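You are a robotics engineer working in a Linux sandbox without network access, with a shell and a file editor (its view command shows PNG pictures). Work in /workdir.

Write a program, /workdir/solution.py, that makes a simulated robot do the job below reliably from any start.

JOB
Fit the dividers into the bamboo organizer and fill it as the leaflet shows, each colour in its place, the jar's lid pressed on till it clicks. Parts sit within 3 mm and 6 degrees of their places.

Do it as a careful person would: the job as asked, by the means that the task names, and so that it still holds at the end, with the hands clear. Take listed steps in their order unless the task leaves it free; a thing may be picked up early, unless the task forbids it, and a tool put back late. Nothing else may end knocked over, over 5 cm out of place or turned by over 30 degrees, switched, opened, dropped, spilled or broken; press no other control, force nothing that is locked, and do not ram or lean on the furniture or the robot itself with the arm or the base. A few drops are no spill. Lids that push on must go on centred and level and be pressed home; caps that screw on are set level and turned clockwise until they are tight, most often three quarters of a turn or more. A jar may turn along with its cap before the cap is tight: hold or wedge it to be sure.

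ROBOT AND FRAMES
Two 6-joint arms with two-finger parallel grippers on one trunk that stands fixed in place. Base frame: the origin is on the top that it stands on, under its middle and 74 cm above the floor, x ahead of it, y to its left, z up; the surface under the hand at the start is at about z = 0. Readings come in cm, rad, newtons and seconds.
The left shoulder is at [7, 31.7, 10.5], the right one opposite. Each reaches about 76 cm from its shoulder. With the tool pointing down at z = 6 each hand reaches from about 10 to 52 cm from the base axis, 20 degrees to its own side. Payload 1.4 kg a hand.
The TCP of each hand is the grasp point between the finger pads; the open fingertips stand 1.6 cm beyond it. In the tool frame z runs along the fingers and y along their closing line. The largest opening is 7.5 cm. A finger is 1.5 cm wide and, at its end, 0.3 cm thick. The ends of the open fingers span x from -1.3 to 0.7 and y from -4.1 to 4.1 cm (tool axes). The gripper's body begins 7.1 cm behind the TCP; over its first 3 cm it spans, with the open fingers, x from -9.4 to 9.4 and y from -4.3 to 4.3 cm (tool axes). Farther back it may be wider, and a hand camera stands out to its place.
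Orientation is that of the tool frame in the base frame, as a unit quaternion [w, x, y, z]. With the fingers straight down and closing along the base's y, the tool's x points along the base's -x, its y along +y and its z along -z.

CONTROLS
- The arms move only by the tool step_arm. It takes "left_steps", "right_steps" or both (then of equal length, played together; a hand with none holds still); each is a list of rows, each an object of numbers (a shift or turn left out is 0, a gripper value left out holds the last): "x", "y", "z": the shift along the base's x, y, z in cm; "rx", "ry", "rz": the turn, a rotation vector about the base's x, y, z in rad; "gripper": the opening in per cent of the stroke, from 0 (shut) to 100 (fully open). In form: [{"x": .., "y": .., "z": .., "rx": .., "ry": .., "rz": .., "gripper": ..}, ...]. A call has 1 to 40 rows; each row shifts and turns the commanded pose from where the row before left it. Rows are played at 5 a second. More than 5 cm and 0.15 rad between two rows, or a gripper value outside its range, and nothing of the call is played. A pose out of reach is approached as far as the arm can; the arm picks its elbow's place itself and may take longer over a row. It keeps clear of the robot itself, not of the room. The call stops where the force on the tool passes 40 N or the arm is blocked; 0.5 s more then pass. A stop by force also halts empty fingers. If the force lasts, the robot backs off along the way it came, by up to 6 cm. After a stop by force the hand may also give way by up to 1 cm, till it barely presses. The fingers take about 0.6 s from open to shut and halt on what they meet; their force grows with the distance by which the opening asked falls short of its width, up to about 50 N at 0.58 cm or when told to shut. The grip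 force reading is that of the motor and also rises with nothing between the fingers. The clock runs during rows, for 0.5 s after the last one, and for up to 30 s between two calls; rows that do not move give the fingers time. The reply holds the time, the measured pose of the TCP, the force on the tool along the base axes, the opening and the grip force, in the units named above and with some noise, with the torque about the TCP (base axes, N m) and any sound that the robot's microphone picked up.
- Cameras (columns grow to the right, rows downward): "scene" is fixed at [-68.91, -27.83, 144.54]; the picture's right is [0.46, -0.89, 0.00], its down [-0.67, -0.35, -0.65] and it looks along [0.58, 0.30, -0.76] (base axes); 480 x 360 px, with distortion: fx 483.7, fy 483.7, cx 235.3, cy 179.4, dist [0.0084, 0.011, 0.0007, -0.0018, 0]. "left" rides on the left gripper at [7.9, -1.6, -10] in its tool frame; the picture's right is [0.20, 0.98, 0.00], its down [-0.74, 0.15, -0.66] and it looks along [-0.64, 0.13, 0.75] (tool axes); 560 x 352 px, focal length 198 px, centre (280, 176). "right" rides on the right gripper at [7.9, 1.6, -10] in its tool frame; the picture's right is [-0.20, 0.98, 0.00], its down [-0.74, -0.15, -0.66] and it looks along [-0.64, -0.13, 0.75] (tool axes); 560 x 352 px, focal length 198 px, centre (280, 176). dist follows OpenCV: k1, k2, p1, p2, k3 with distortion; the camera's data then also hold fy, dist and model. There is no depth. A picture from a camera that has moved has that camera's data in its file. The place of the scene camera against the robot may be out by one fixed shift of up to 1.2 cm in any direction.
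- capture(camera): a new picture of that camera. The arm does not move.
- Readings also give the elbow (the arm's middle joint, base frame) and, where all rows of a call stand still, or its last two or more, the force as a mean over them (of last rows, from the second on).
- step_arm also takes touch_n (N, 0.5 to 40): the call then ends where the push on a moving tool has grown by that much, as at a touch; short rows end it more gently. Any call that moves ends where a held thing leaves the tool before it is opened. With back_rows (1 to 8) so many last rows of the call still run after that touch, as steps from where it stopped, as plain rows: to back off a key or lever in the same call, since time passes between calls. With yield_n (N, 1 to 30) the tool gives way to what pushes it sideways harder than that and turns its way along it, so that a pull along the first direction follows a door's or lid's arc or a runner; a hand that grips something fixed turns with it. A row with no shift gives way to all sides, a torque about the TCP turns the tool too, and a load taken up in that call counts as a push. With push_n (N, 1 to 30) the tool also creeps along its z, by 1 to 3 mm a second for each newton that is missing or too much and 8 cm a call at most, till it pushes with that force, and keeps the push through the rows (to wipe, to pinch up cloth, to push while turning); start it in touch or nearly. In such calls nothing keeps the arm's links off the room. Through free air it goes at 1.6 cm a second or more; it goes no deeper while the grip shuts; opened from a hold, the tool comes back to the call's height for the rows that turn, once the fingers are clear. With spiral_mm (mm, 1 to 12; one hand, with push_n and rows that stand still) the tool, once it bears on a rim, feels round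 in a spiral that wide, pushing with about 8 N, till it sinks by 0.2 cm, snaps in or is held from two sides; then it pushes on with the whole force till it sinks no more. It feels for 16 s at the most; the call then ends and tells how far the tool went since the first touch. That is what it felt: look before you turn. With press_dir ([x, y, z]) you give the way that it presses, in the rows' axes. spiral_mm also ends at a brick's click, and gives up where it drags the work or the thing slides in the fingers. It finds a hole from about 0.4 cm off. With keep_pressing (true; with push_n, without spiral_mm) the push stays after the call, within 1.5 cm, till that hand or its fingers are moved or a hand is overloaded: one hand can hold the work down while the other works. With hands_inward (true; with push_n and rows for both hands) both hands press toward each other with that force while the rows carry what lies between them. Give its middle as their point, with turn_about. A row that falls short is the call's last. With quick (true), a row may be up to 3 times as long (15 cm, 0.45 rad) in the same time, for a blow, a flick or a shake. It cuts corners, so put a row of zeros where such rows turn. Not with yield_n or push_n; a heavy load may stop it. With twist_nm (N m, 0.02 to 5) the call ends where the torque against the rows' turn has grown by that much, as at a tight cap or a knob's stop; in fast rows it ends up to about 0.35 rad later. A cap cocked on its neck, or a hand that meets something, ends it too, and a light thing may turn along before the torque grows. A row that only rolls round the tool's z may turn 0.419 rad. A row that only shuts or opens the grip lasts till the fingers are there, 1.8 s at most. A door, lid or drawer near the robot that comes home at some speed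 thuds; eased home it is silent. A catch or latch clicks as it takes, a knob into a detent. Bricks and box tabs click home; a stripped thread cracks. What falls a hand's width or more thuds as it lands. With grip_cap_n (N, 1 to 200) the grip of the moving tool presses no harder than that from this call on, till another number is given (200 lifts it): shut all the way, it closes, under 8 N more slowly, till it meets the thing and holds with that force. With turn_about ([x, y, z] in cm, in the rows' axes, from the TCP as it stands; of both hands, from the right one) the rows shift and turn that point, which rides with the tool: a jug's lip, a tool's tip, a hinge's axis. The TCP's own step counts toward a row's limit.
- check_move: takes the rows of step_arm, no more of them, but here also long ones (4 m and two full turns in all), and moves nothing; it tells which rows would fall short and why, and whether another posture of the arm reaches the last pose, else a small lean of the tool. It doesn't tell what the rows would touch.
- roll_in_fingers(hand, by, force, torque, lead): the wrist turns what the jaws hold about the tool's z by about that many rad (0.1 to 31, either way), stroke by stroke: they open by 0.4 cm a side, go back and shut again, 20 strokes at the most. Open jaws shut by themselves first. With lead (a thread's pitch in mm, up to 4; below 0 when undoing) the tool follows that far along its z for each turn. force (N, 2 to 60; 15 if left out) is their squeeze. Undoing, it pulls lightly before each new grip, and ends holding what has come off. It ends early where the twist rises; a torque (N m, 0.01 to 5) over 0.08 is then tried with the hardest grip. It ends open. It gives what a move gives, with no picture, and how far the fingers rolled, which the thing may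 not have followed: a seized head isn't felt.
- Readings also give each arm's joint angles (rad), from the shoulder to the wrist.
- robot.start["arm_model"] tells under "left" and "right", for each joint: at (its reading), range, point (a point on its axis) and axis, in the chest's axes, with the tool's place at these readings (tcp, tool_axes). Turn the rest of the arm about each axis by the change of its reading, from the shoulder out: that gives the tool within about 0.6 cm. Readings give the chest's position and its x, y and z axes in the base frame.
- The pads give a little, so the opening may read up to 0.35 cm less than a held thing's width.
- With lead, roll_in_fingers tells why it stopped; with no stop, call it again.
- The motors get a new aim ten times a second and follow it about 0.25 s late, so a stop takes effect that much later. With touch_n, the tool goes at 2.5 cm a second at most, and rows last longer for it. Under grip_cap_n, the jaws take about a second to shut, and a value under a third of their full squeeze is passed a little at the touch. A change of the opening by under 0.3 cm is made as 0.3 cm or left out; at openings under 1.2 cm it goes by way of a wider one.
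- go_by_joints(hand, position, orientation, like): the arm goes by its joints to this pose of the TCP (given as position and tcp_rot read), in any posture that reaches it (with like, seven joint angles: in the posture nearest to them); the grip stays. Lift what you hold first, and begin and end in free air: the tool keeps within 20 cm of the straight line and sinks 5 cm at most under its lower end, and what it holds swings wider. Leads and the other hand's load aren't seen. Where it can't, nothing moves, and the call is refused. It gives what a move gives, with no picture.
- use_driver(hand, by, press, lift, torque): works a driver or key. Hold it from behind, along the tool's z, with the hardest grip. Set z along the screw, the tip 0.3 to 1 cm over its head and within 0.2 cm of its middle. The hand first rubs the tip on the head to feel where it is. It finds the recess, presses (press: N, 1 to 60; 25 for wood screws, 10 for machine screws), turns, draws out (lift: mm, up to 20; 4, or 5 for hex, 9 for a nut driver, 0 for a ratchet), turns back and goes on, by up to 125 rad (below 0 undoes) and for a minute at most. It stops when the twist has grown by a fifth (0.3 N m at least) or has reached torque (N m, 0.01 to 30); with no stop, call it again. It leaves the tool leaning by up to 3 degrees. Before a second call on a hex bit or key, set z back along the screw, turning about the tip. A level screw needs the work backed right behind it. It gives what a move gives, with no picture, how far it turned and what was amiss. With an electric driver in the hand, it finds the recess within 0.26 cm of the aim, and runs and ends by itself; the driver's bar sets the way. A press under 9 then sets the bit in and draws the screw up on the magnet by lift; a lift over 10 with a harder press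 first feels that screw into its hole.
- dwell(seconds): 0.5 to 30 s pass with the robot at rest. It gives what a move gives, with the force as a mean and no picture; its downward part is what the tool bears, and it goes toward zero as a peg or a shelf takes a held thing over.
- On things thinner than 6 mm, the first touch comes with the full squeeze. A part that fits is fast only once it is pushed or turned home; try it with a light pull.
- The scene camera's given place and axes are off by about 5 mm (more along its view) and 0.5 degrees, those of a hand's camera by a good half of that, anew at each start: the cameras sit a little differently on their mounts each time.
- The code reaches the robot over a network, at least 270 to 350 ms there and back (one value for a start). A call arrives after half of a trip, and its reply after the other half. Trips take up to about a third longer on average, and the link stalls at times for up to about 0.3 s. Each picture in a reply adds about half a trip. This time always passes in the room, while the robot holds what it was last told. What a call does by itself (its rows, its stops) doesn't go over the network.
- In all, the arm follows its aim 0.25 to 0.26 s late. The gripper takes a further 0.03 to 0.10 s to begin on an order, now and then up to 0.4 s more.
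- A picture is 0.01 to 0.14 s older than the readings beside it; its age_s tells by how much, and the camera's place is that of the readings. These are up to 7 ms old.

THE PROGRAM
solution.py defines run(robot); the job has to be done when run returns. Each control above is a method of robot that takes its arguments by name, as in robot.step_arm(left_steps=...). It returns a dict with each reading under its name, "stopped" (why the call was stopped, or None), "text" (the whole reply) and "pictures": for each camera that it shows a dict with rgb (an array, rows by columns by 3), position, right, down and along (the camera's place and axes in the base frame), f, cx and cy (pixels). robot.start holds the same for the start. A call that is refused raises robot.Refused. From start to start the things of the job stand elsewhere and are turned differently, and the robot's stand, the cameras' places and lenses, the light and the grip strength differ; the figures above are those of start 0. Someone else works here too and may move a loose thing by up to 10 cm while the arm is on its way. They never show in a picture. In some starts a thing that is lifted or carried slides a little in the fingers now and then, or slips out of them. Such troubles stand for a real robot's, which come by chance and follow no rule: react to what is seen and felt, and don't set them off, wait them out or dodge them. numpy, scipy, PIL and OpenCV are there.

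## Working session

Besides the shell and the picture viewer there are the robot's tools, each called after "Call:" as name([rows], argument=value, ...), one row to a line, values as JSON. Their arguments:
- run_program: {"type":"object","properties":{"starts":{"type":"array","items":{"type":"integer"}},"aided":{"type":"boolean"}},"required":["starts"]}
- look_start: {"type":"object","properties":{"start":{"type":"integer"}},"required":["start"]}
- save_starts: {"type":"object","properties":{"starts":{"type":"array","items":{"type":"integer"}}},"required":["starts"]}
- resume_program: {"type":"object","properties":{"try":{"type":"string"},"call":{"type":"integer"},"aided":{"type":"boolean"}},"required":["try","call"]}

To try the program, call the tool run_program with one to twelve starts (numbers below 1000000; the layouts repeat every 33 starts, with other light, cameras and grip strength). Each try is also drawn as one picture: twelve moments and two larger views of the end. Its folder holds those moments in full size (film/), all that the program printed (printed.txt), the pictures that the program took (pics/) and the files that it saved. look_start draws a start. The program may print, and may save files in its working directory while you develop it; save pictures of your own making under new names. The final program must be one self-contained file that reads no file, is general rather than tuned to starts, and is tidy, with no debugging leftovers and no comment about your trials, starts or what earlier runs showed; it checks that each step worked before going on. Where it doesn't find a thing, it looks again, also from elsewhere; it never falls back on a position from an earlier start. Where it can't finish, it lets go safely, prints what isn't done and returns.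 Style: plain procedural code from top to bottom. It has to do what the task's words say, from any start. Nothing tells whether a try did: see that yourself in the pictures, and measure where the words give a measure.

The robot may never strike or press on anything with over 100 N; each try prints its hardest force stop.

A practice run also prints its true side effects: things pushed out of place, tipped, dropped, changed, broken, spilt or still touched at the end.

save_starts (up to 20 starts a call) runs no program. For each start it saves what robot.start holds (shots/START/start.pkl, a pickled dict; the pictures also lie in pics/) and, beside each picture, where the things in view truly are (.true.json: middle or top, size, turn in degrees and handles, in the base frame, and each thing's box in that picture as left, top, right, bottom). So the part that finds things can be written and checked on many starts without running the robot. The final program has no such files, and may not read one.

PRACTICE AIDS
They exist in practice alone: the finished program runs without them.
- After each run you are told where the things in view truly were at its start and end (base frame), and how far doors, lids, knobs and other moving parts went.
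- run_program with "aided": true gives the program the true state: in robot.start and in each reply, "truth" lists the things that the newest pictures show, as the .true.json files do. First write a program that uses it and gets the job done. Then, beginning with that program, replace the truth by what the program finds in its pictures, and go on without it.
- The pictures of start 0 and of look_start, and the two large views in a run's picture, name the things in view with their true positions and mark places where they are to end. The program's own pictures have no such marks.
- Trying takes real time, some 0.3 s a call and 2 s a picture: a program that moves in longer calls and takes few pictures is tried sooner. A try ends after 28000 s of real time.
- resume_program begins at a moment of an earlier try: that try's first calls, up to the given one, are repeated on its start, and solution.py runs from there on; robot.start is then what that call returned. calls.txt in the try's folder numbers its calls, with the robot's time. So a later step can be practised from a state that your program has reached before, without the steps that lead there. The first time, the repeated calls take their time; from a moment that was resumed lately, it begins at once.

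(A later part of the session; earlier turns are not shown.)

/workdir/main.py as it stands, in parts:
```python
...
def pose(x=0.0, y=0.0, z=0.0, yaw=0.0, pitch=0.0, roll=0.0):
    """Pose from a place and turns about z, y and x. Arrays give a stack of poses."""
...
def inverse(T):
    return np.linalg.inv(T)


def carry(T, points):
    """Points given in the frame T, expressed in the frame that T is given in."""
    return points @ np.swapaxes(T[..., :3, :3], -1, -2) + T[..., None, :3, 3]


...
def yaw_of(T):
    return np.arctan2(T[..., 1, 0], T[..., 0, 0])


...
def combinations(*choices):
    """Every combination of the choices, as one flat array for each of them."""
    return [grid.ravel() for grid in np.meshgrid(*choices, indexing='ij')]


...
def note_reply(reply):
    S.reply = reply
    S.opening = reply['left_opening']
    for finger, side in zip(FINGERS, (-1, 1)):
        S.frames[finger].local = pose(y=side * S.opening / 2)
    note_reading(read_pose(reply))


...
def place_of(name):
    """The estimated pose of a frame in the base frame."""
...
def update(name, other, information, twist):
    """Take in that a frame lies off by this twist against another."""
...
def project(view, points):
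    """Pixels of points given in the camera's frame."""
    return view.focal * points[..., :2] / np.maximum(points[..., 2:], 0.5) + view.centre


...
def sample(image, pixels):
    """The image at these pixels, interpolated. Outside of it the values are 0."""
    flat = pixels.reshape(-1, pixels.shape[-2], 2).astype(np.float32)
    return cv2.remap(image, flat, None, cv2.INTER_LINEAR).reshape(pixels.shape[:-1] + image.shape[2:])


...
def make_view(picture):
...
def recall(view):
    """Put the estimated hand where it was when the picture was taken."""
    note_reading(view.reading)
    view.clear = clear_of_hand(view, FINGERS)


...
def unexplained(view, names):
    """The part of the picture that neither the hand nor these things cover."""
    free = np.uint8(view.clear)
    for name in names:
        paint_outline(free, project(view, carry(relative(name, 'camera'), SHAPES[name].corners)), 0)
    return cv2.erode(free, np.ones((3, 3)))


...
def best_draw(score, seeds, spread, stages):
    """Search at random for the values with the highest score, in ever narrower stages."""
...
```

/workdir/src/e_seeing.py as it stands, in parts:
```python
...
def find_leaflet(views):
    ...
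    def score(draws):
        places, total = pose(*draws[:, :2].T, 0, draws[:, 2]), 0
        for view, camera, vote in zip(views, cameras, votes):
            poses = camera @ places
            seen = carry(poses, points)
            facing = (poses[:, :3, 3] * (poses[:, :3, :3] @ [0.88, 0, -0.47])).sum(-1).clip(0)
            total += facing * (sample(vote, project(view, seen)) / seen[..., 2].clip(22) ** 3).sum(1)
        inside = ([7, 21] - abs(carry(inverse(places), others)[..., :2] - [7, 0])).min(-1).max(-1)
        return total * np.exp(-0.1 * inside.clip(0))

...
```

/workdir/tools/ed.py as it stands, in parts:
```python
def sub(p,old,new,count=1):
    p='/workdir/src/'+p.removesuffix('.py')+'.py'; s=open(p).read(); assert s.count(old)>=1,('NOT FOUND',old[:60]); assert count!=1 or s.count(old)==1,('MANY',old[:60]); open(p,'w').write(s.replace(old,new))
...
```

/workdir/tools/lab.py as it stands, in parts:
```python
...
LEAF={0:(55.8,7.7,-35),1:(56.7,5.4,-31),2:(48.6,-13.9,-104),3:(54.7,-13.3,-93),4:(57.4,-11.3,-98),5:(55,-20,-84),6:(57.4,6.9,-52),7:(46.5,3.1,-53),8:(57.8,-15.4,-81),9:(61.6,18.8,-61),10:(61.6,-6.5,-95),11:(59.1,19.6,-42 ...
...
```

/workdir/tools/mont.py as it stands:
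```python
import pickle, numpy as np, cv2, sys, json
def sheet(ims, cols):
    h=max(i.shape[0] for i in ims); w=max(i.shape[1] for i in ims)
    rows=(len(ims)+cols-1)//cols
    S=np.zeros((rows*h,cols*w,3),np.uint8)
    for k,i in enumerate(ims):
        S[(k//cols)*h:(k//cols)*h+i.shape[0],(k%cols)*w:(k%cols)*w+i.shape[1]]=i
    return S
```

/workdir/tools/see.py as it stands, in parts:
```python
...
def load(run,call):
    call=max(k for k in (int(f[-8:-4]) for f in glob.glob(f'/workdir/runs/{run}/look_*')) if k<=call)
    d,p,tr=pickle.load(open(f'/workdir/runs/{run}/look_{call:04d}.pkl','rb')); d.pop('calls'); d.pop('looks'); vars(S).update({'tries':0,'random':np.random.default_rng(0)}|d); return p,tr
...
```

```bash
cd /workdir/tools; export OMP_NUM_THREADS=1 OPENBLAS_NUM_THREADS=1; cat lab.py; cat devrun.py; ls ../runs | wc -l; du -sh ../runs; df -h /workdir | tail -1; ls ../runs/031_start80 | head -30
```

```text
import sys,pickle,copy,time; sys.path.insert(0,'/workdir'); sys.path.insert(0,'/workdir/tools')
import main as M
from main import *
from mont import sheet
np.set_printoptions(precision=2,suppress=True,linewidth=170)
def truth_things(tr):
    """name -> pose from a truth list"""
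    out={}; ds=[]
    for t in tr:
        n=t['name']; c=t['centre'] if 'centre' in t else None
        if c is None: continue
        T=pose(c[0],c[1],t['foot_top_z'][0],t['yaw']*DEG)
        if 'divider' in n: ds.append((n,T)); continue
        n={'bamboo organizer':'organizer','lipstick stand':'stand','cotton swab jar':'jar','jar lid':'lid'}.get(n,n.replace('nail ',''))
        if n in SHAPES and n!='leaflet': out[n]=T
    if len(ds)==5:
        c=np.mean([T[:3,3] for n,T in ds],0); R=pose(c[0],c[1],0,yaw_of(ds[0][1])); out['rack']=R
        for n,T in ds:
            y=(inverse(R)@T)[1,3]; out[min(SLOTS,key=lambda k:abs(SLOTS[k]-y))]=T
    return out
def load7(n):
    L=pickle.load(open(f'/workdir/runs/007_start{n}/log.pkl','rb')); T={}
    for l in [L[0]['start']]+L[1:]:
        for k,v in truth_things(l['truth']).items(): T.setdefault(k,v)
    return L[0]['start'],L[1:-1],T
def overlay(view,names=None,k=2,crop=None,mask=True):
    im=cv2.resize(view.rgb[...,::-1].astype(np.uint8),None,fx=k,fy=k,interpolation=cv2.INTER_CUBIC)
    for n in names or S.known:
        e=visible_edges(view,[n])
        for p,a,b in zip(e.pixels,e.inner,e.outer):
            q=((p+0.5)*k-0.5); cv2.circle(im,(int(q[0]*16),int(q[1]*16)),12,(0,255,0) if a!=b else (255,255,0),-1,cv2.LINE_AA,4)
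    if mask:
        c=cv2.resize(view.clear,None,fx=k,fy=k,interpolation=cv2.INTER_NEAREST); im[cv2.morphologyEx(c,cv2.MORPH_GRADIENT,np.ones((2,2)))>0]=(255,0,255)
    if crop: im=im[crop[1]*k:crop[3]*k,crop[0]*k:crop[2]*k]
    return im
def table_colour0(L):
    px=np.vstack([l['pic']['rgb'][:130:4,::4].reshape(-1,3) for l in L]).astype(float)
    c=np.median(px,0)
    for tol in (0.3,0.15,0.08,0.05):
        f=np.log((px+6)/(c+6)); m=(np.abs(f[:,0]-f[:,1])<tol)&(np.abs(f[:,2]-f[:,1])<tol)&(np.abs(f[:,1])<0.5)
        c=np.median(px[m],0)
    return c
def setview(l):
    note_reply(l['r']); v=make_view(l['pic']); v.clear=clear_of_hand(v,FINGERS); note_reading(v.reading); return v
PAL=np.array([(90,90,90),(255,255,255),(0,0,0),(230,180,90),(250,240,190),(120,50,20),(255,0,0),(0,200,200),(255,255,0),(0,0,255),(255,130,200),(255,120,0),(150,0,200),(0,220,0)],float)[:,::-1]
def classes(v): return np.einsum('cyx,ck->yxk',v.likely/(v.likely.sum(0)+0.5),PAL).astype(np.uint8)
def debug_fit(v,names):
    ims=[]; orig=M.edge_peaks
    def eo(view,e,reach):
        o,c=orig(view,e,reach); im=view.rgb[...,::-1].astype(np.uint8).copy()
        for p,n,a,b in zip(e.pixels,e.normals,o[0],c[0]):
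            if b>0.02: cv2.line(im,tuple((p*16).astype(int)),tuple(((p+n*a)*16).astype(int)),(0,int(255*min(1,2*b)),int(255*(1-min(1,2*b)))),1,cv2.LINE_AA,4)
            cv2.circle(im,tuple(p.round().astype(int)),0,(255,0,0),-1)
        cv2.putText(im,str(reach),(5,20),0,0.6,(0,0,255),2); ims.append(im[:260]); return o,c
    M.edge_peaks=eo; r=fit(v,names); M.edge_peaks=orig
    cv2.imwrite('/workdir/v/a.png',sheet([classes(v)[:260]]+ims,3)); return r
LEAF={0:(55.8,7.7,-35),1:(56.7,5.4,-31),2:(48.6,-13.9,-104),3:(54.7,-13.3,-93),4:(57.4,-11.3,-98),5:(55,-20,-84),6:(57.4,6.9,-52),7:(46.5,3.1,-53),8:(57.8,-15.4,-81),9:(61.6,18.8,-61),10:(61.6,-6.5,-95),11:(59.1,19.6,-42),12:(46.8,12.6,-40),13:(46.2,3.9,-41),14:(44.7,-10.2,-97),15:(44.9,4.8,-50),16:(54.2,-12.6,-103),17:(63,18.8,-52),18:(62.1,18.3,-40),19:(52.2,-15.1,-80),20:(51.4,9.2,-43),21:(60.1,23.5,-44),22:(45,-19,-69),23:(56.5,7.9,-59),24:(58.2,9.8,-27),25:(60.5,9.8,-63),26:(52.6,12.1,-33),27:(56.8,9,-55),28:(48.9,10.6,-45),29:(58.2,19.1,-34),30:(53.6,10.9,-49),31:(50.7,5.9,-53),32:(58.7,12.5,-49)}
def layout(n):
    import glob,json
    tr=[]
    for f in sorted(glob.glob(f'/workdir/shots/{n}/pics/*.true.json'),key=lambda f:'scene' not in f):
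        j=json.load(open(f)); j=j if isinstance(j,list) else j.get('things',j)
        for t in j:
            if not any(t['name']==u['name'] and t.get('centre')==u.get('centre') for u in tr): tr.append(t)
    T=truth_things(tr); x,y,a=LEAF[n]; T['leaflet']=pose(x,y,0,a*DEG)
    return pickle.load(open(f'/workdir/shots/{n}/start.pkl','rb')),T
def topview(T,k=3.4,extra=(),label=''):
    im=np.full((int(105*k),int(110*k),3),70,np.uint8); P=lambda p:np.stack([(65-p[...,1])*k,(92-p[...,0])*k],-1)
    for r in (45,55,65): cv2.circle(im,tuple(P(ARM_BASE).astype(int)),int(r*k),(100,100,100),1)
    cv2.circle(im,tuple(P(ARM_BASE).astype(int)),int(5*k),(0,0,0),-1); cv2.circle(im,tuple(P(np.zeros(2)).astype(int)),int(6*k),(0,0,0),-1)
    for n,X in T.items():
        m=SHAPES[n]; cv2.fillConvexPoly(im,cv2.convexHull(P(carry(X,m.corners)).astype(np.int32)),tuple(PAL[m.colours[-1]]) if n!='leaflet' else (160,160,160))
    for n in ('organizer','rack'):
        if n in T: q=P(carry(T[n],np.array([[0,0,0],[-9.,0,0]]))).astype(int); cv2.arrowedLine(im,tuple(q[0]),tuple(q[1]),(0,0,255),1,tipLength=.3)
    for pts,c in extra: cv2.polylines(im,[P(np.array(pts)).astype(np.int32)],True,c,1)
    cv2.putText(im,label,(4,18),0,.6,(255,255,255),2); return im
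"""dev harness: counts calls, logs to log.txt, stores snapshots"""
import sys,pickle,os,time,traceback,copy; sys.path.insert(0,'/workdir'); sys.path.insert(0,'/workdir/tools')
os.environ['OMP_NUM_THREADS']='1'
import main as M
from main import *
np.set_printoptions(precision=2,suppress=True,linewidth=200)
D=SimpleNamespace(n=0,looks=0,truth=None,t0=time.time())
def log(*a):
    with open('log.txt','a') as f: print('%4d'%D.n,*a,file=f)
def snapshot():
    return {k:v for k,v in vars(S).items() if k not in('robot','reply')}|{'reply':{k:v for k,v in S.reply.items() if k!='pictures'},'calls':D.n,'looks':D.looks}
def save(tag): pickle.dump(snapshot(),open(f'snap_{tag}.pkl','wb')); log('SNAP',tag)
def restore(path):
    d=pickle.load(open(path,'rb')); D.n=d.pop('calls'); D.looks=d.pop('looks'); vars(S).update(d)
class Wrap:
    def __init__(s,r): s.r=r; s.start=r.start; s.Refused=r.Refused
    def step_arm(s,**k):
        D.n+=1; r=s.r.step_arm(**k)
        if r['stopped']: log('STOP',r['stopped'])
        if 'heard' in r['text']: log('SOUND',r.get('heard'))
        return r
    def check_move(s,**k):
        D.n+=1; r=s.r.check_move(**k)
        if 'every row' not in r['text']: log('check',r['text'][28:110])
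        return r
    def capture(s,**k):
        D.n+=1; r=s.r.capture(**k); D.truth=r.get('truth'); D.looks+=1
        if D.truth: watch(D.truth)
        if k['camera']=='left':
            d=snapshot(); d['covariance']=d['covariance']; p=dict(r['pictures']['left'])
            pickle.dump((d,p,D.truth),open('look_%04d.pkl'%D.n,'wb'))
        return r
def pol(T):
    o=T[:2,3]-ARM_BASE; az=np.arctan2(o[1],o[0]); return 'r%.0f az%.0f h%.0f'%(norm(o),az/DEG,wrap(yaw_of(T)+np.pi-az)/DEG)
def tilt(G): return np.arctan2(G[:2,2]@-G[:2,0],-G[2,2]*norm(G[:2,0]))/DEG
def trace(k,name,a,b):
    if k=='grip': log('grip',name,'cost %.1f'%a,b[:3,3],'tilt %.0f'%tilt(b))
    elif k=='handle': log('handle',name,np.array(a),b[:3,3],'tilt %.0f'%tilt(b))
    elif k=='way': log('way',name,a,pol(b[0]),'->',pol(b[-1]))
    elif k in('over','start','started'): log(k,name,deg(a),b)
    elif k=='snap': log('RESULT',name,a); save(name.replace(' ','_'))
    elif k=='flip': log('flip',np.array(name))
    elif k in SHAPES or k=='fingers': pass
    elif k=='follow':
        if a and a.share<0.6: log('weak',name,'%.2f len %d'%(a.share,a.length))
    elif k=='found':
        if a[:3,3].any(): log('FOUND',name,a[:3,3],'->',place_of(name)[:3,3])
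    elif k=='located': log(k,name,a[:3,3],'axis',a[:3,2],np.array(b).ravel())
    elif k=='middle': log(k,name,a,b)
    elif k=='press': log(k,'%.2f'%a,b)
    elif k=='sits': log('SITS',name,deg(a),'LOST' if b else '')
    elif k=='trouble': log('TROUBLE',name,a,'at',[f.name for f in traceback.extract_tb(a.__traceback__)][1:])
    else: log(k,name,a,b)
M.TRACE=trace
def begin(robot,snap=None):
    S.robot=Wrap(robot)
    if snap: restore(snap)
    else: start_estimates(robot.start)
def deg(t): return np.r_[t[:3],t[3:]/DEG]
def status(name):
    log('  off',deg(off_seat(name)),'lag',difference(S.aim,S.reading)[:3],'F',np.array(S.reply['left_contact_force']),'op %.2f'%S.opening,'inhand',deg(to_twist(inverse(D.grip)@relative(name,'hand'))) if S.held else '')
def begin_at(robot,run,call,closely=()):
    """resume right after the capture of a look"""
    d,p,tr=pickle.load(open(f'/workdir/runs/{run}/look_{call:04d}.pkl','rb')); D.n=d.pop('calls'); D.looks=d.pop('looks'); vars(S).update(d)
    S.robot=SimpleNamespace(capture=lambda camera:{'pictures':{'left':p}}); look(*closely); S.robot=Wrap(robot)

NAMES={'organizer':'bamboo organizer','stand':'lipstick stand','jar':'cotton swab jar','lid':'jar lid'}
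def true_name(n): return NAMES.get(n) or (' '.join(n.split()[-2:]).replace('polish','nail polish'))
D.seen={}; D.hand=None
def watch(truth):
    """log true disturbances: things that moved on the table, parts that slid in the fingers"""
    for t in truth:
        n=t['name']
        if 'divider' in n or 'centre' not in t: continue
        c=np.array(t['centre']); old=D.seen.get(n); D.seen[n]=(c,t['tilt'])
        mine=[k for k in SHAPES if true_name(k)==n]
        if old and not(mine and S.frames[mine[0]].parent) and (norm(c-old[0])>0.7 or abs(t['tilt']-old[1])>10): log('TRUE moved',n,old[0],'->',c,'tilt',t['tilt'])
    if S.held in PARTS and S.frames[S.held].parent=='hand':
        n=S.held; c=(place_of(n)@pose(z=SHAPES[n].half[2]))[:3,3]; ts=[t for t in truth if t['name']==true_name(n)]
        if ts:
            t=min(ts,key=lambda t:norm(t['centre']-c)); e=t['centre']-c; et=t['tilt']-np.arccos(min(1,place_of(n)[2,2]))/DEG
            if abs(e[2])>0.35 or abs(et)>4: log('TRUE inhand',n,e,'tilt',t['tilt'],'(%.0f)'%et,'op',S.opening)

def final(robot):
    tr=(robot.capture(camera='scene').get('truth') or [])
    o=[t for t in tr if t['name']=='bamboo organizer']
    if not o: return
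    O=pose(*o[0]['centre'][:2],0,o[0]['yaw']*DEG); out=[]
    for n,p in PARTS.items():
        P=O@(p.place if p.home=='organizer' else PARTS[p.home].place@p.place); c=carry(P,SHAPES[n].middle)[0]
        ts=[t for t in tr if t['name']==true_name(n)]
        if not ts: out.append(n[:3]+':?'); continue
        t=min(ts,key=lambda t:norm(t['centre']-c)); e=t['centre']-c
        if norm(e[:2])>0.19 or abs(e[2])>0.7 or t['tilt']>3: out.append('%s:%.2f/%.1f/%.0f'%(n[:3],norm(e[:2]),e[2],t['tilt']))
    log('FINAL',*out)
95
11G	../runs
/dev/vda        252G   13G   69G  16% /
calls.txt
film
film.png
log.txt
look_0003.pkl
look_0006.pkl
look_0009.pkl
look_0012.pkl
look_0015.pkl
look_0018.pkl
look_0021.pkl
look_0024.pkl
look_0027.pkl
look_0030.pkl
look_0033.pkl
look_0036.pkl
look_0040.pkl
look_0043.pkl
look_0045.pkl
look_0047.pkl
look_0052.pkl
look_0056.pkl
look_0059.pkl
look_0061.pkl
look_0063.pkl
look_0069.pkl
look_0073.pkl
look_0076.pkl
look_0078.pkl
look_0080.pkl
```

```bash
cd /workdir/tools; export OMP_NUM_THREADS=1 OPENBLAS_NUM_THREADS=1; cat > x_leaf.py <<'E'
from see import *
import glob,re
rows=[]
for d in sorted(glob.glob('/workdir/runs/0*_start*')):
    f=d+'/snap_survey.pkl'
    if not glob.glob(f) or int(d.split('/')[-1][:3])<21: continue
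    s=pickle.load(open(f,'rb')); n=int(d.split('start')[1])%33
    fr=s['frames']['leaflet']; x,y,a=LEAF[n]; T=pose(x,y,0,a*DEG); E=inverse(T)@fr.local
    ends=carry(E,np.array([[0,-21,0],[0,21,0.]]))
    print(d[-12:],n,'known' if 'leaflet' in s['known'] else 'UNKNOWN','dx %.1f dy %.1f yaw %.0f'%(E[0,3],E[1,3],yaw_of(E)/DEG),'front ends x',ends[:,0].round(1))
E
python3 x_leaf.py
```

```text
/021_start41 8 known dx 0.4 dy -0.9 yaw 2 front ends x [ 1.3 -0.5]
/021_start51 18 known dx -0.8 dy 0.4 yaw -1 front ends x [-1.1 -0.6]
/021_start52 19 known dx -0.7 dy 1.8 yaw 3 front ends x [ 0.5 -1.9]
/021_start53 20 known dx 1.5 dy -0.3 yaw 1 front ends x [1.7 1.3]
/021_start57 24 known dx -0.6 dy -0.2 yaw -1 front ends x [-1.1 -0.2]
/021_start59 26 known dx -0.2 dy 0.2 yaw -0 front ends x [-0.2 -0.2]
/021_start61 28 known dx 0.9 dy -0.7 yaw -1 front ends x [0.6 1.2]
/027_start34 1 known dx -1.8 dy -1.8 yaw -0 front ends x [-1.8 -1.8]
/027_start45 12 known dx 0.1 dy 0.5 yaw -2 front ends x [-0.7  0.9]
/027_start56 23 known dx -1.7 dy 1.3 yaw 0 front ends x [-1.5 -1.8]
/027_start86 20 known dx 1.8 dy -0.3 yaw -1 front ends x [1.5 2. ]
/027_start91 25 known dx -0.5 dy -0.4 yaw -1 front ends x [-1.  -0.1]
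/027_start94 28 known dx 1.1 dy -1.2 yaw 2 front ends x [1.8 0.3]
s/028_start0 0 known dx -0.3 dy -2.2 yaw -0 front ends x [-0.3 -0.2]
/028_start11 11 known dx 0.6 dy 0.0 yaw -1 front ends x [0.4 0.9]
s/028_start3 3 known dx -1.8 dy 0.8 yaw 3 front ends x [-0.8 -2.8]
s/028_start7 7 known dx 0.9 dy 0.5 yaw -0 front ends x [0.8 1.1]
s/029_start0 0 known dx -0.3 dy -2.1 yaw -1 front ends x [-0.8  0.3]
/029_start11 11 known dx 0.4 dy -0.2 yaw -1 front ends x [0.2 0.6]
s/029_start3 3 known dx -1.8 dy 0.9 yaw 2 front ends x [-1.2 -2.4]
s/029_start7 7 known dx 1.0 dy 0.2 yaw 0 front ends x [1.1 0.8]
/030_start36 3 known dx -1.6 dy 0.9 yaw 4 front ends x [-0.2 -2.9]
/030_start38 5 known dx -0.5 dy 3.0 yaw -0 front ends x [-0.5 -0.4]
/030_start42 9 known dx -1.5 dy 1.8 yaw -0 front ends x [-1.7 -1.4]
/030_start43 10 known dx 2.4 dy 1.4 yaw 2 front ends x [3.1 1.6]
/030_start47 14 known dx 5.1 dy -1.3 yaw 13 front ends x [10.   0.2]
/030_start63 30 known dx -2.8 dy 1.0 yaw 1 front ends x [-2.5 -3. ]
/031_start50 17 known dx -0.3 dy -3.5 yaw 0 front ends x [-0.1 -0.5]
/031_start74 8 known dx 0.4 dy 0.4 yaw 2 front ends x [ 0.9 -0.2]
/031_start75 9 known dx -1.9 dy 2.0 yaw -1 front ends x [-2.1 -1.6]
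/031_start76 10 known dx 3.4 dy 1.7 yaw 4 front ends x [4.9 2. ]
/031_start80 14 known dx 5.5 dy -1.6 yaw 15 front ends x [11. -0.]
/031_start82 16 known dx 1.5 dy 1.2 yaw -2 front ends x [0.9 2.1]
```

```bash
cd /workdir/tools; export OMP_NUM_THREADS=1 OPENBLAS_NUM_THREADS=1; cat > x_leaf2.py <<'E'
from see import *
import glob
def views_of(run):
    s=pickle.load(open(f'/workdir/runs/{run}/snap_survey.pkl','rb')); last=s.pop('calls'); s.pop('looks')
    ps=[pickle.load(open(f,'rb'))[1] for f in sorted(glob.glob(f'/workdir/runs/{run}/look_*')) if int(f[-8:-4])<=last]
    ds=[pickle.load(open(f,'rb'))[0] for f in sorted(glob.glob(f'/workdir/runs/{run}/look_*')) if int(f[-8:-4])<=last]
    vars(S).update(s); vs=[]
    for p,d in zip(ps,ds):
        note_reply(d['reply']); vs.append(make_view(p))
    return vs
def draw(v,T,col,im):
    pts=np.array([(0,-21,0),(0,21,0),(14,21,26.5),(14,-21,26.5)],float)
    pts=np.vstack([np.linspace(a,b,60) for a,b in zip(pts,np.roll(pts,1,0))])
    c=carry(inverse(place_of('camera'))@T,pts); c=c[c[:,2]>1]
    for q in project(v,c):
        if abs(q).max()<2000: cv2.circle(im,tuple(q.astype(int)),1,col,-1)
if __name__=='__main__':
    run=sys.argv[1]; vs=views_of(run); n=int(run.split('start')[1])%33; x,y,a=LEAF[n]; ims=[]
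    for v in vs:
        recall(v); im=v.rgb[...,::-1].astype(np.uint8).copy(); draw(v,pose(x,y,0,a*DEG),(0,255,0),im); draw(v,place_of('leaflet'),(0,0,255),im); ims.append(im[:300])
    cv2.imwrite('/workdir/v/a.png',sheet(ims[1:],3))
E
python3 x_leaf2.py 031_start80
```

```text
(no output)
```

View /workdir/v/a.png

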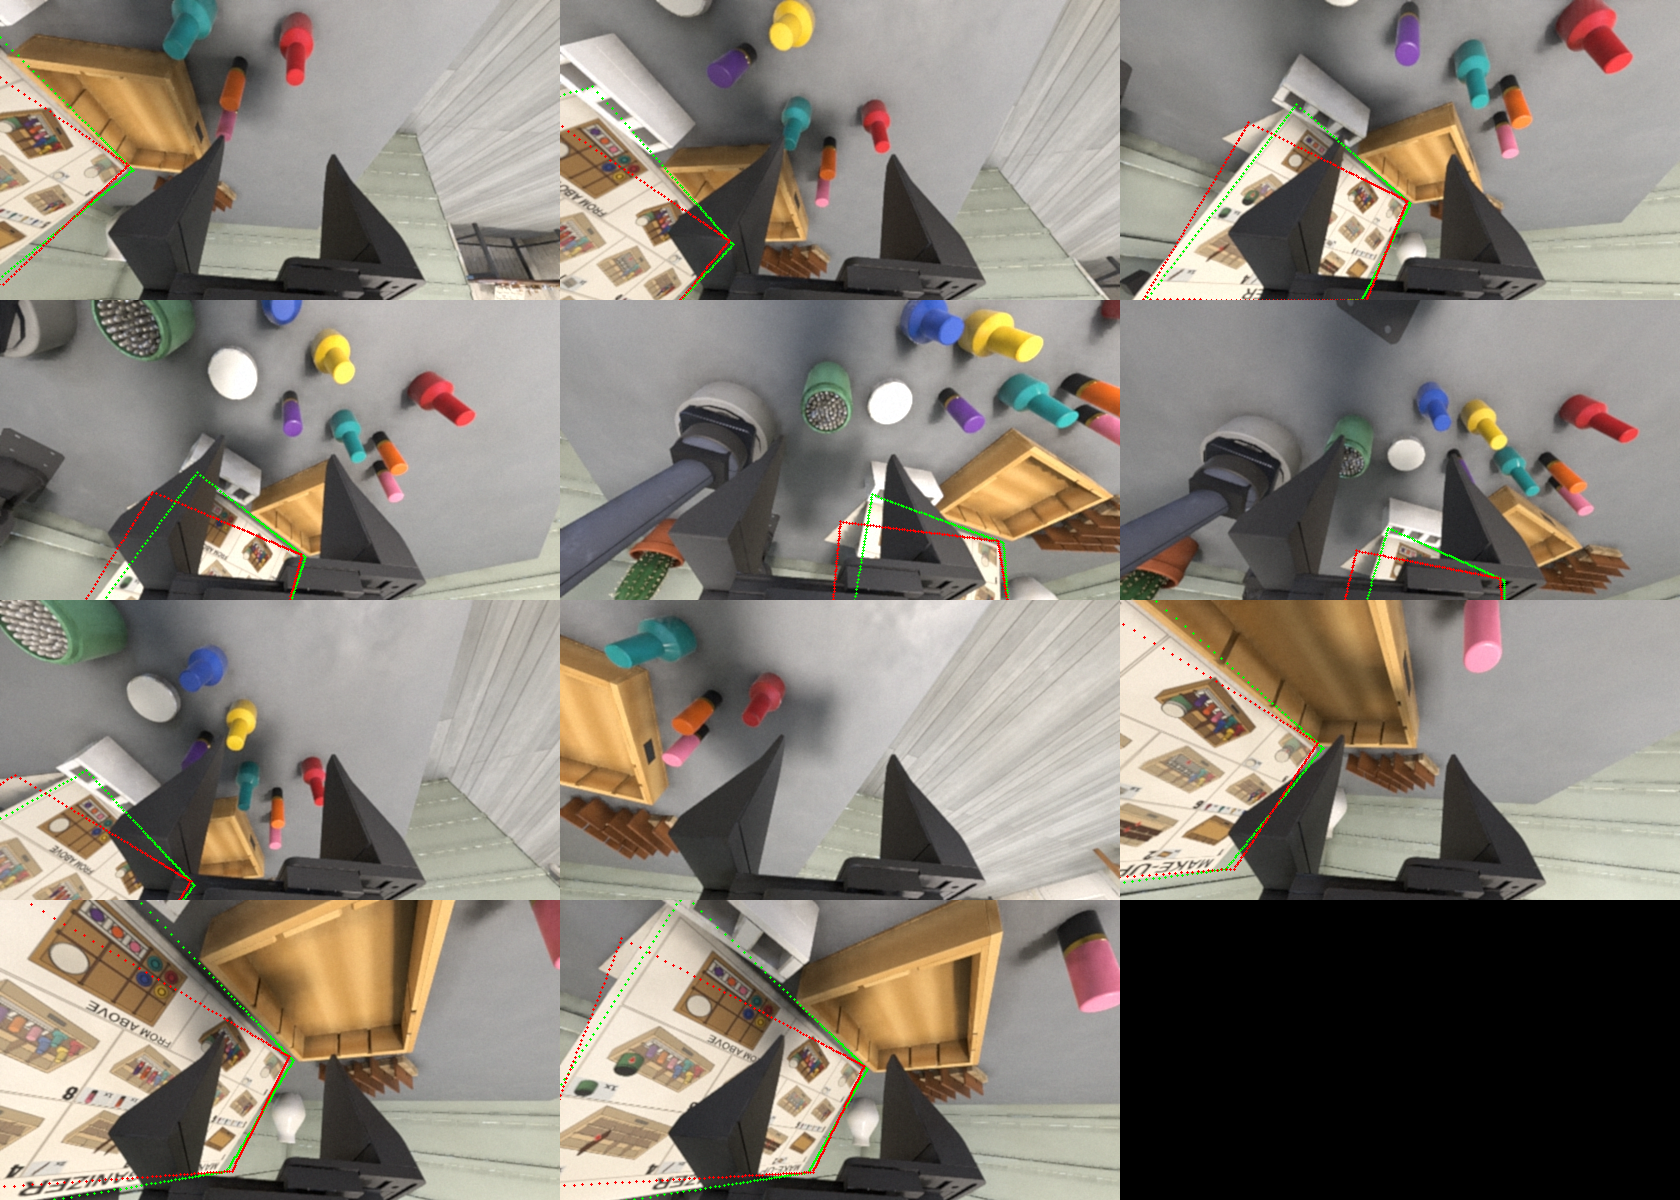

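```bash
cd /workdir/tools; export OMP_NUM_THREADS=1 OPENBLAS_NUM_THREADS=1; nproc; cat > x_leaf3.py <<'E'
from x_leaf2 import *
from multiprocessing import Pool
def prep(views):
    known=[n for n in S.known if n!='leaflet']
    others = np.vstack([carry(place_of(name), SHAPES[name].middle + SHAPES[name].half * [(1, 1, 0), (1, -1, 0),(-1, 1, 0), (-1, -1, 0)]) for name in known])
    cameras,votes=[],[]
    for view in views:
        recall(view)
        cameras.append(inverse(place_of('camera')))
        redness, _, brightness = cv2.split(view.features)
        overexposed = view.rgb[..., 0] > 248
        paper = np.minimum((redness - 0.015) / 0.03 + 9 * overexposed, brightness / 0.15).clip(-0.7, 1)
        paper = cv2.morphologyEx(np.float32(paper), cv2.MORPH_CLOSE, np.ones((9, 9)))
        votes.append(cv2.blur(paper * unexplained(view, known), (9, 9)))
    return others,cameras,votes
def sheet_points(across,up): return np.c_[14*up/30,across,26.5*up/30]
def refine(views,pre,start,lam,clip,off=0.9):
    others,cameras,votes=pre
    across, up = combinations(np.linspace(-20.5, 20.5, 16), np.linspace(0.6, 29.4, 13))
    points=sheet_points(across,up)
    a=np.linspace(-20,20,24); u=np.linspace(1,29,14)
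    def ring(o): return np.vstack([sheet_points(a,0*a-o),sheet_points(0*u+21+o,u),sheet_points(0*u-21-o,u)])
    inner,outer=ring(-off),ring(off)
    def score(draws):
        places, total,edge = pose(*draws[:, :2].T, 0, draws[:, 2]), 0,0
        for view, camera, vote in zip(views, cameras, votes):
            poses = camera @ places
            seen = carry(poses, points)
            facing = (poses[:, :3, 3] * (poses[:, :3, :3] @ [0.88, 0, -0.47])).sum(-1).clip(0)
            total += facing * (sample(vote, project(view, seen)) / seen[..., 2].clip(clip) ** 3).sum(1)
            edge+= (sample(vote, project(view, carry(poses,inner))).clip(0)*(-sample(vote, project(view, carry(poses,outer)))).clip(0)).sum(1)
        inside = ([7, 21] - abs(carry(inverse(places), others)[..., :2] - [7, 0])).min(-1).max(-1)
        return total*(1+lam*edge) * np.exp(-0.1 * inside.clip(0))
    best,m=best_draw(score,[start],[4,4,0.2],[(1,1500),(0.7,1000),(0.35,800),(0.12,400)])
    return best
def one(run):
    vs=views_of(run); n=int(run.split('start')[1])%33; x,y,a=LEAF[n]; T=pose(x,y,0,a*DEG)
    vs=vs[9:]+[vs[k] for k in (2,8,1,0,3,4,5)]
    pre=prep(vs); L=place_of('leaflet'); st=[*L[:2,3],yaw_of(L)]
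    out=[]
    for b in [st]+[refine(vs,pre,st,*c) for c in eval(sys.argv[1])]:
        E=inverse(T)@pose(b[0],b[1],0,b[2]); e=carry(E,np.array([[0,-21,0],[0,21,0.]]))
        out.append([e[0,0],e[1,0],E[1,3]])
    return np.array(out)
if __name__=='__main__':
    runs={}
    for d in sorted(glob.glob('/workdir/runs/0*_start*')):
        if glob.glob(d+'/snap_survey.pkl') and int(d.split('/')[-1][:3])>=21: runs[int(d.split('start')[1])]=d.split('/')[-1]
    runs=list(runs.values())
    with Pool(4) as p: R=p.map(one,runs)
    for r,o in zip(runs,R): print(r,int(r.split('start')[1])%33,' | '.join(' '.join('%5.1f'%x for x in row) for row in o))
    R=np.array(R); print('rms',np.sqrt((R**2).mean(0)).round(2).tolist()); print('max',abs(R).max(0).round(1).tolist())
E
time python3 x_leaf3.py "[(0,12),(0.05,22),(1,22)]"
```

```text
1
021_start41 8   1.3  -0.5  -0.9 |   0.6   0.4  -0.8 |   0.6  -0.0  -0.9 |   0.5  -0.1  -0.9
021_start51 18  -1.1  -0.6   0.4 |  -1.6  -0.7   0.5 |  -1.4  -1.3   0.4 |  -1.3  -1.4   0.1
021_start52 19   0.5  -1.9   1.8 |  -0.1  -1.6   1.9 |   0.1  -2.8   1.9 |   0.1  -2.9   1.8
021_start53 20   1.7   1.3  -0.3 |   1.3   1.0  -0.1 |   0.6   0.8   0.1 |   0.8   0.8  -0.1
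021_start57 24  -1.1  -0.2  -0.2 |  -1.1  -0.2  -0.2 |  -1.6  -0.7   0.1 |  -1.7  -0.7   0.1
021_start59 26  -0.2  -0.2   0.2 |  -0.4  -0.6   0.2 |  -0.8  -1.2   0.4 |  -0.7  -1.4   0.2
021_start61 28   0.6   1.2  -0.7 |   1.1   0.2  -1.1 |   0.4   0.3  -0.7 |   0.9   0.1  -0.9
027_start34 1  -1.8  -1.8  -1.8 |  -1.8  -1.8  -1.8 |  -2.6  -2.2  -1.5 |  -2.4  -2.1  -1.4
027_start45 12  -0.7   0.9   0.5 |  -0.7   0.4   0.5 |  -0.8  -0.3   0.5 |  -0.8  -0.2   0.4
027_start56 23  -1.5  -1.8   1.3 |  -2.2  -1.8   1.3 |  -1.8  -2.5   1.2 |  -2.1  -2.7   1.1
027_start86 20   1.5   2.0  -0.3 |   1.3   0.8  -0.2 |   0.9   0.6  -0.0 |   0.8   0.5  -0.2
027_start91 25  -1.0  -0.1  -0.4 |  -1.2  -0.6  -0.5 |  -1.2  -1.4  -0.5 |  -1.2  -1.5  -0.3
027_start94 28   1.8   0.3  -1.2 |   1.8   0.3  -1.2 |   0.6   0.3  -0.5 |   0.6   0.7  -0.5
029_start0 0  -0.8   0.3  -2.1 |  -0.5  -0.1  -2.2 |  -0.9  -0.9  -2.0 |  -0.6  -1.2  -2.3
029_start11 11   0.2   0.6  -0.2 |   0.1   0.9  -0.1 |   0.1   0.2  -0.4 |  -0.3   0.3  -0.2
029_start3 3  -1.2  -2.4   0.9 |  -1.7  -2.5   0.9 |  -0.4  -3.2   1.1 |  -0.8  -3.4   1.0
029_start7 7   1.1   0.8   0.2 |   1.1   0.8   0.2 |   0.7   0.2   0.5 |   0.5  -0.0   0.5
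030_start36 3  -0.2  -2.9   0.9 |  -1.6  -2.5   0.7 |  -0.5  -3.3   0.8 |  -0.9  -3.1   0.9
030_start38 5  -0.5  -0.4   3.0 |  -0.4  -1.0   2.8 |  -1.2  -1.3   2.9 |  -1.3  -1.2   2.9
030_start42 9  -1.7  -1.4   1.8 |  -2.5  -1.5   1.7 |  -2.6  -1.9   1.6 |  -2.3  -2.1   1.7
030_start43 10   3.1   1.6   1.4 |  -1.1   0.9  -0.2 |   1.3   1.4   0.6 |   1.0   0.9   0.3
030_start47 14  10.0   0.2  -1.3 |   2.6   0.6  -0.6 |   3.3   0.5  -0.7 |   3.1   0.6  -0.7
030_start63 30  -2.5  -3.0   1.0 |  -3.1  -2.8   1.3 |  -3.2  -3.3   1.2 |  -3.4  -3.2   1.2
031_start50 17  -0.1  -0.5  -3.5 |  -0.4   0.0  -3.2 |  -0.5  -1.0  -3.5 |  -0.4  -1.1  -3.5
031_start74 8   0.9  -0.2   0.4 |   0.9  -0.2   0.4 |   0.7  -0.7   0.3 |   0.6  -0.5   0.4
031_start75 9  -2.1  -1.6   2.0 |  -2.7  -1.2   2.0 |  -2.6  -2.1   1.7 |  -2.6  -2.0   1.7
031_start76 10   4.9   2.0   1.7 |  -2.1   0.9  -0.7 |   1.6   1.2   0.4 |   1.8   1.2   0.5
031_start80 14  11.0  -0.0  -1.6 |   2.7   2.1  -0.0 |   3.6   1.1  -0.6 |   3.2   1.1  -0.5
031_start82 16   0.9   2.1   1.2 |   0.1   1.4   0.8 |  -0.3   1.2   0.7 |  -0.3   1.3   0.6
rms [[3.19, 1.43, 1.41], [1.59, 1.27, 1.28], [1.6, 1.62, 1.25], [1.58, 1.64, 1.25]]
max [[11.0, 3.0, 3.5], [3.1, 2.8, 3.2], [3.6, 3.3, 3.5], [3.4, 3.4, 3.5]]
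real	0m33.195s
user	0m59.996s
sys	0m2.085s
```

```bash
cd /workdir/tools; export OMP_NUM_THREADS=1 OPENBLAS_NUM_THREADS=1; cat > /tmp/a.py <<'E'
import sys; sys.path.insert(0,'/workdir/tools')
from x_leaf2 import *
ims=[]
for run in ('030_start63','031_start50','030_start38'):
    vs=views_of(run); n=int(run.split('start')[1])%33; x,y,a=LEAF[n]
    tr=load(run,36)[1]; print([t for t in tr if t['name']=='leaflet'],LEAF[n])
    vs=views_of(run)
    for v in (vs[3],vs[10],vs[11]):
        recall(v); im=v.rgb[...,::-1].astype(np.uint8).copy(); draw(v,pose(x,y,0,a*DEG),(0,255,0),im); draw(v,place_of('leaflet'),(0,0,255),im); ims.append(im[:300])
cv2.imwrite('/workdir/v/a.png',sheet(ims,3))
E
python3 /tmp/a.py
```

```text
[] (53.6, 10.9, -49)
[] (63, 18.8, -52)
[] (55, -20, -84)
```

View /workdir/v/a.png

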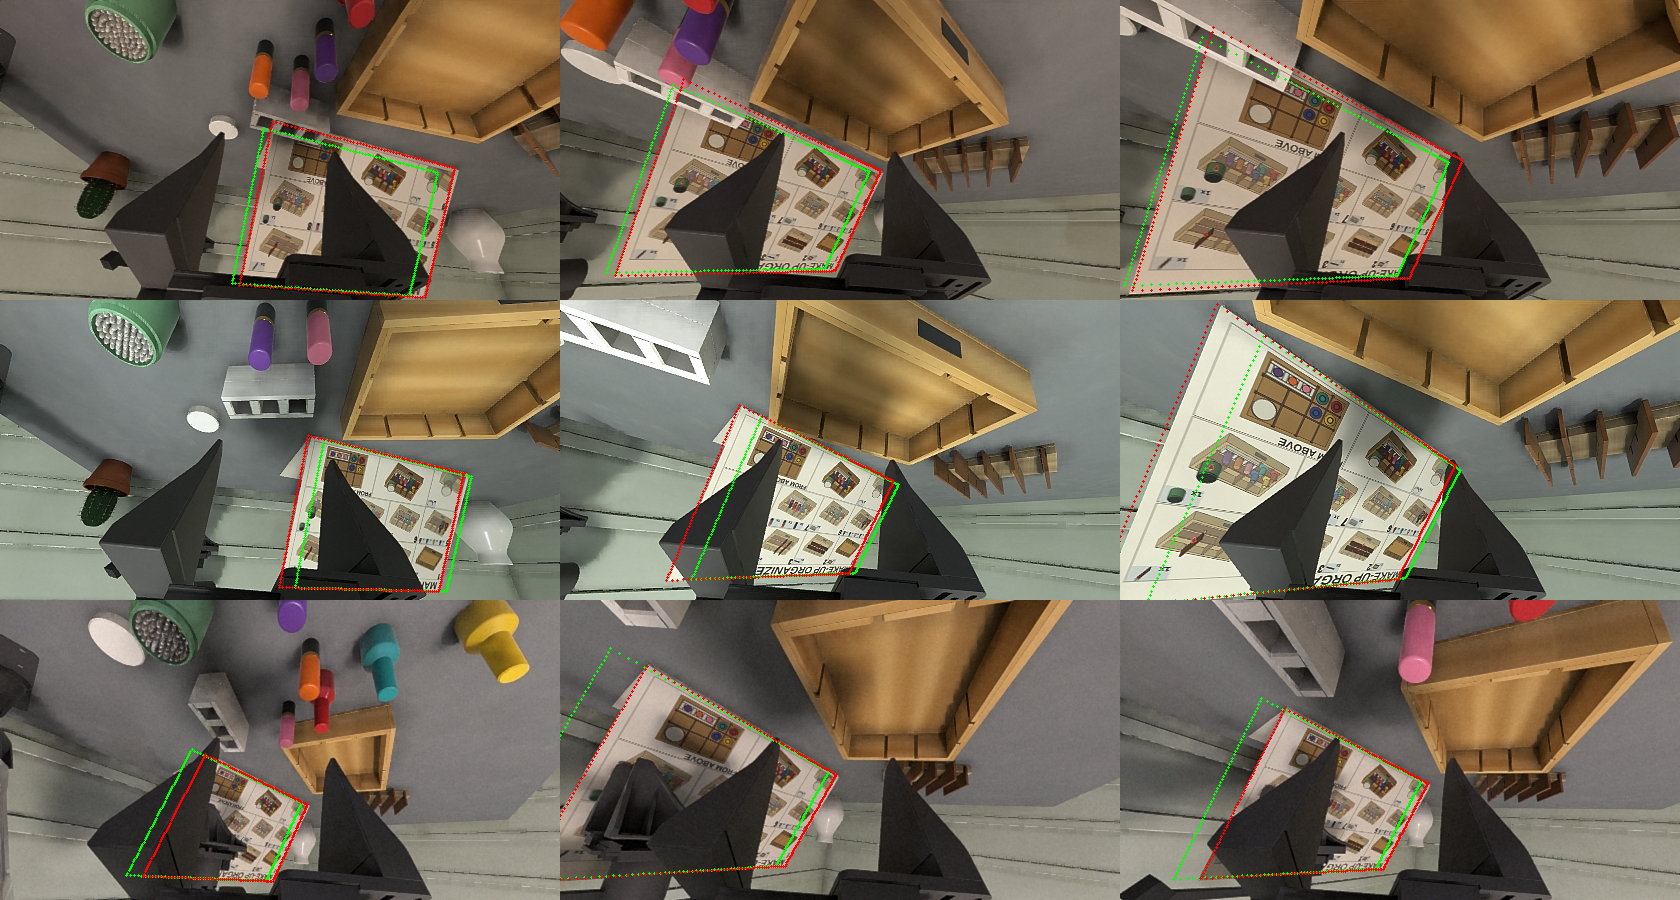

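```bash
cd /workdir/tools; export OMP_NUM_THREADS=1 OPENBLAS_NUM_THREADS=1; time python3 x_leaf3.py "[(0,12),(0,8),(0.02,12),(0.02,8)]" | grep -E " (14|10|3|30|8|16|9) |rms|max"
```

```text
021_start41 8   1.3  -0.5  -0.9 |   0.6   0.4  -0.8 |   0.6   0.4  -0.8 |   0.5  -0.2  -1.0 |   0.5  -0.2  -1.0
029_start3 3  -1.2  -2.4   0.9 |  -1.7  -2.5   0.9 |  -1.7  -2.5   0.9 |  -1.2  -3.5   0.9 |  -1.2  -3.5   0.9
030_start36 3  -0.2  -2.9   0.9 |  -1.6  -2.5   0.7 |  -1.6  -2.5   0.7 |  -0.7  -3.4   0.7 |  -0.7  -3.4   0.7
030_start42 9  -1.7  -1.4   1.8 |  -2.5  -1.5   1.7 |  -2.5  -1.5   1.8 |  -2.3  -2.0   1.7 |  -2.6  -1.9   1.6
030_start43 10   3.1   1.6   1.4 |  -1.1   0.9  -0.2 |  -1.1   0.9  -0.2 |  -0.4   0.8  -0.1 |  -0.4   0.8  -0.1
030_start47 14  10.0   0.2  -1.3 |   2.6   0.6  -0.6 |   2.6   0.4  -0.6 |   2.8   0.5  -0.6 |   2.1   1.0  -0.5
030_start63 30  -2.5  -3.0   1.0 |  -3.1  -2.8   1.3 |  -3.1  -2.8   1.3 |  -3.5  -3.1   1.3 |  -3.5  -3.1   1.3
031_start74 8   0.9  -0.2   0.4 |   0.9  -0.2   0.4 |   0.9  -0.2   0.4 |   0.9  -0.5   0.3 |   0.9  -0.5   0.3
031_start75 9  -2.1  -1.6   2.0 |  -2.7  -1.2   2.0 |  -2.5  -1.9   1.9 |  -2.5  -1.9   1.9 |  -2.2  -2.1   1.8
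031_start76 10   4.9   2.0   1.7 |  -2.1   0.9  -0.7 |  -2.1   0.9  -0.7 |  -0.6   0.9  -0.3 |  -0.6   0.9  -0.3
031_start80 14  11.0  -0.0  -1.6 |   2.7   2.1  -0.0 |   2.4   2.6  -0.3 |   2.7   1.2  -0.4 |   3.1   1.4  -0.4
031_start82 16   0.9   2.1   1.2 |   0.1   1.4   0.8 |   0.1   1.4   0.8 |  -0.3   1.2   0.8 |  -0.4   1.1   0.7
rms [[3.19, 1.43, 1.41], [1.59, 1.27, 1.28], [1.56, 1.33, 1.28], [1.53, 1.62, 1.22], [1.52, 1.63, 1.21]]
max [[11.0, 3.0, 3.5], [3.1, 2.8, 3.2], [3.1, 2.8, 3.2], [3.5, 3.5, 3.4], [3.5, 3.5, 3.4]]
real	0m36.682s
user	1m8.698s
sys	0m1.915s
```

```bash
cd /workdir; cp -r src /tmp/src_031; cat tools/ed.py tools/fake.py; python3 - <<'E'
import sys; sys.path.insert(0,'tools')
from ed import *
sub('y_survey' if 0 else 'e_seeing','seen[..., 2].clip(22) ** 3','seen[..., 2].clip(12) ** 3')
E
grep -n "clip(12)" src/e_seeing.py
```

```text
def sub(p,old,new,count=1):
    p='/workdir/src/'+p.removesuffix('.py')+'.py'; s=open(p).read(); assert s.count(old)>=1,('NOT FOUND',old[:60]); assert count!=1 or s.count(old)==1,('MANY',old[:60]); open(p,'w').write(s.replace(old,new))
def fn(p,name,new):
    """replace a top-level function"""
    import re
    p='/workdir/src/'+p.removesuffix('.py')+'.py'; s=open(p).read(); m=re.search(r'^def %s\(.*?(?=^\S|\Z)'%name,s[:],re.S|re.M)
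    a=s.index('def %s('%name); b=re.search(r'\n\n\n(?=\S)',s[a:]); b=a+b.start()+1 if b else len(s)
    open(p,'w').write(s[:a]+new.strip('\n')+'\n'+s[b:] if new.strip() else s[:a]+s[b+2:])
from lab import *
import os
ALL=pickle.load(open('/workdir/tools/layouts.pkl','rb'))
class Fake:
    def __init__(s,start): s.start=start; s.T=read_pose(start); s.op=7.5; s.t=0; s.n=0
    def step_arm(s,left_steps,**k):
        s.n+=1
        for r in left_steps:
            st=np.array([r.get(a,0) for a in('x','y','z','rx','ry','rz')]); assert norm(st[:3])<5 and norm(st[3:])<0.15,st
            s.T=shifted(s.T,st); s.t+=.2
            if 'gripper' in r: s.op=r['gripper']*.075 or s.width
        return dict(left_position=s.T[:3,3],left_tcp_rot=np.roll(Rotation.from_matrix(s.T[:3,:3]).as_quat(),1),left_opening=s.op,left_contact_force=[0,0,0],left_gripper_force=0,stopped=None,text='click',t=s.t)
    def check_move(s,**k): return {'text':'every row is in reach'}
def setup(n,noise=0,seed=0):
    start=pickle.load(open(f'/workdir/shots/{n}/start.pkl','rb')); T=ALL[n]; rng=np.random.default_rng(seed)
    start_estimates(start); S.robot=Fake(start); S.aim=S.reading; S.held=None; S.heard=''
    for k in LOOSE_THINGS+['leaflet']:
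        e=rng.normal(size=3)*noise*(4 if k=='leaflet' else 1)
        set_frame(k,None,T[k]@pose(e[0],e[1],0,e[2]*.02),EXACT); S.known.append(k)
    S.known+=DIVIDERS; S.table=known_table()
M.look=lambda *a:SimpleNamespace(seen=set(S.known))
oc=M.close_on
def co(name,grip,width,*a): S.robot.width=width; oc(name,grip,width,*a)
M.close_on=co
def pol(T):
    o=T[:2,3]-ARM_BASE; az=np.arctan2(o[1],o[0]); return 'r%.0f az%.0f h%.0f'%(norm(o),az/DEG,wrap(yaw_of(T)+np.pi-az)/DEG)
def tilt(G): return np.arctan2(G[:2,2]@-G[:2,0],-G[2,2]*norm(G[:2,0]))/DEG
msg=[]
def tr(k,name,a,b):
    if k=='grip': msg.append('%s%.1f'%(name[:2],a))
    if k=='handle': msg.append('[%s %d/%d c%.0f t%.0f]'%(name[:3],*a,tilt(b)))
M.TRACE=tr
def state(): return {k:place_of(k) for k in S.known if k not in DIVIDERS or 1}
if __name__=='__main__':
  ims=[]
  for n in map(int,sys.argv[1:]) if sys.argv[1:] else range(33):
    setup(n,float(os.environ.get('N',0)),int(os.environ.get('SEED',0))); msg.clear(); t0=time.time()
    try:
        travel(around(27,0,17,.4))
        M.arrange()
        for k,c in (('organizer',cost_of_filling),('rack',cost_of_emptying)): msg.append(pol(place_of(k))+' c%.0f'%c(place_of(k)[None])[0])
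        ims.append(topview(state(),2.2,label=str(n),extra=[(carry(ALL[n][k],SHAPES[k].middle+SHAPES[k].half*np.array([[1,1,0],[1,-1,0],[-1,-1,0],[-1,1,0]])),(0,255,0)) for k in('organizer','rack')]))
        for k in PARTS:
            try: choose_grip(k)
            except Trouble: msg.append('!way '+k); M.make_way_for(k); msg.append(pol(place_of('organizer'))); choose_grip(k)
            set_frame(k,PARTS[k].home,PARTS[k].place,EXACT)
    except Trouble as e: msg.append('!!! '+str(e))
    print(n,' '.join(m for m in msg if m[0]=='[' or m[0]=='!' or ' ' in m or float(m[2:])>4),'%.0fs'%(time.time()-t0),flush=True)
  cv2.imwrite('/workdir/v/a.png',sheet(ims,7))
145:            total += facing * (sample(vote, project(view, seen)) / seen[..., 2].clip(12) ** 3).sum(1)
```

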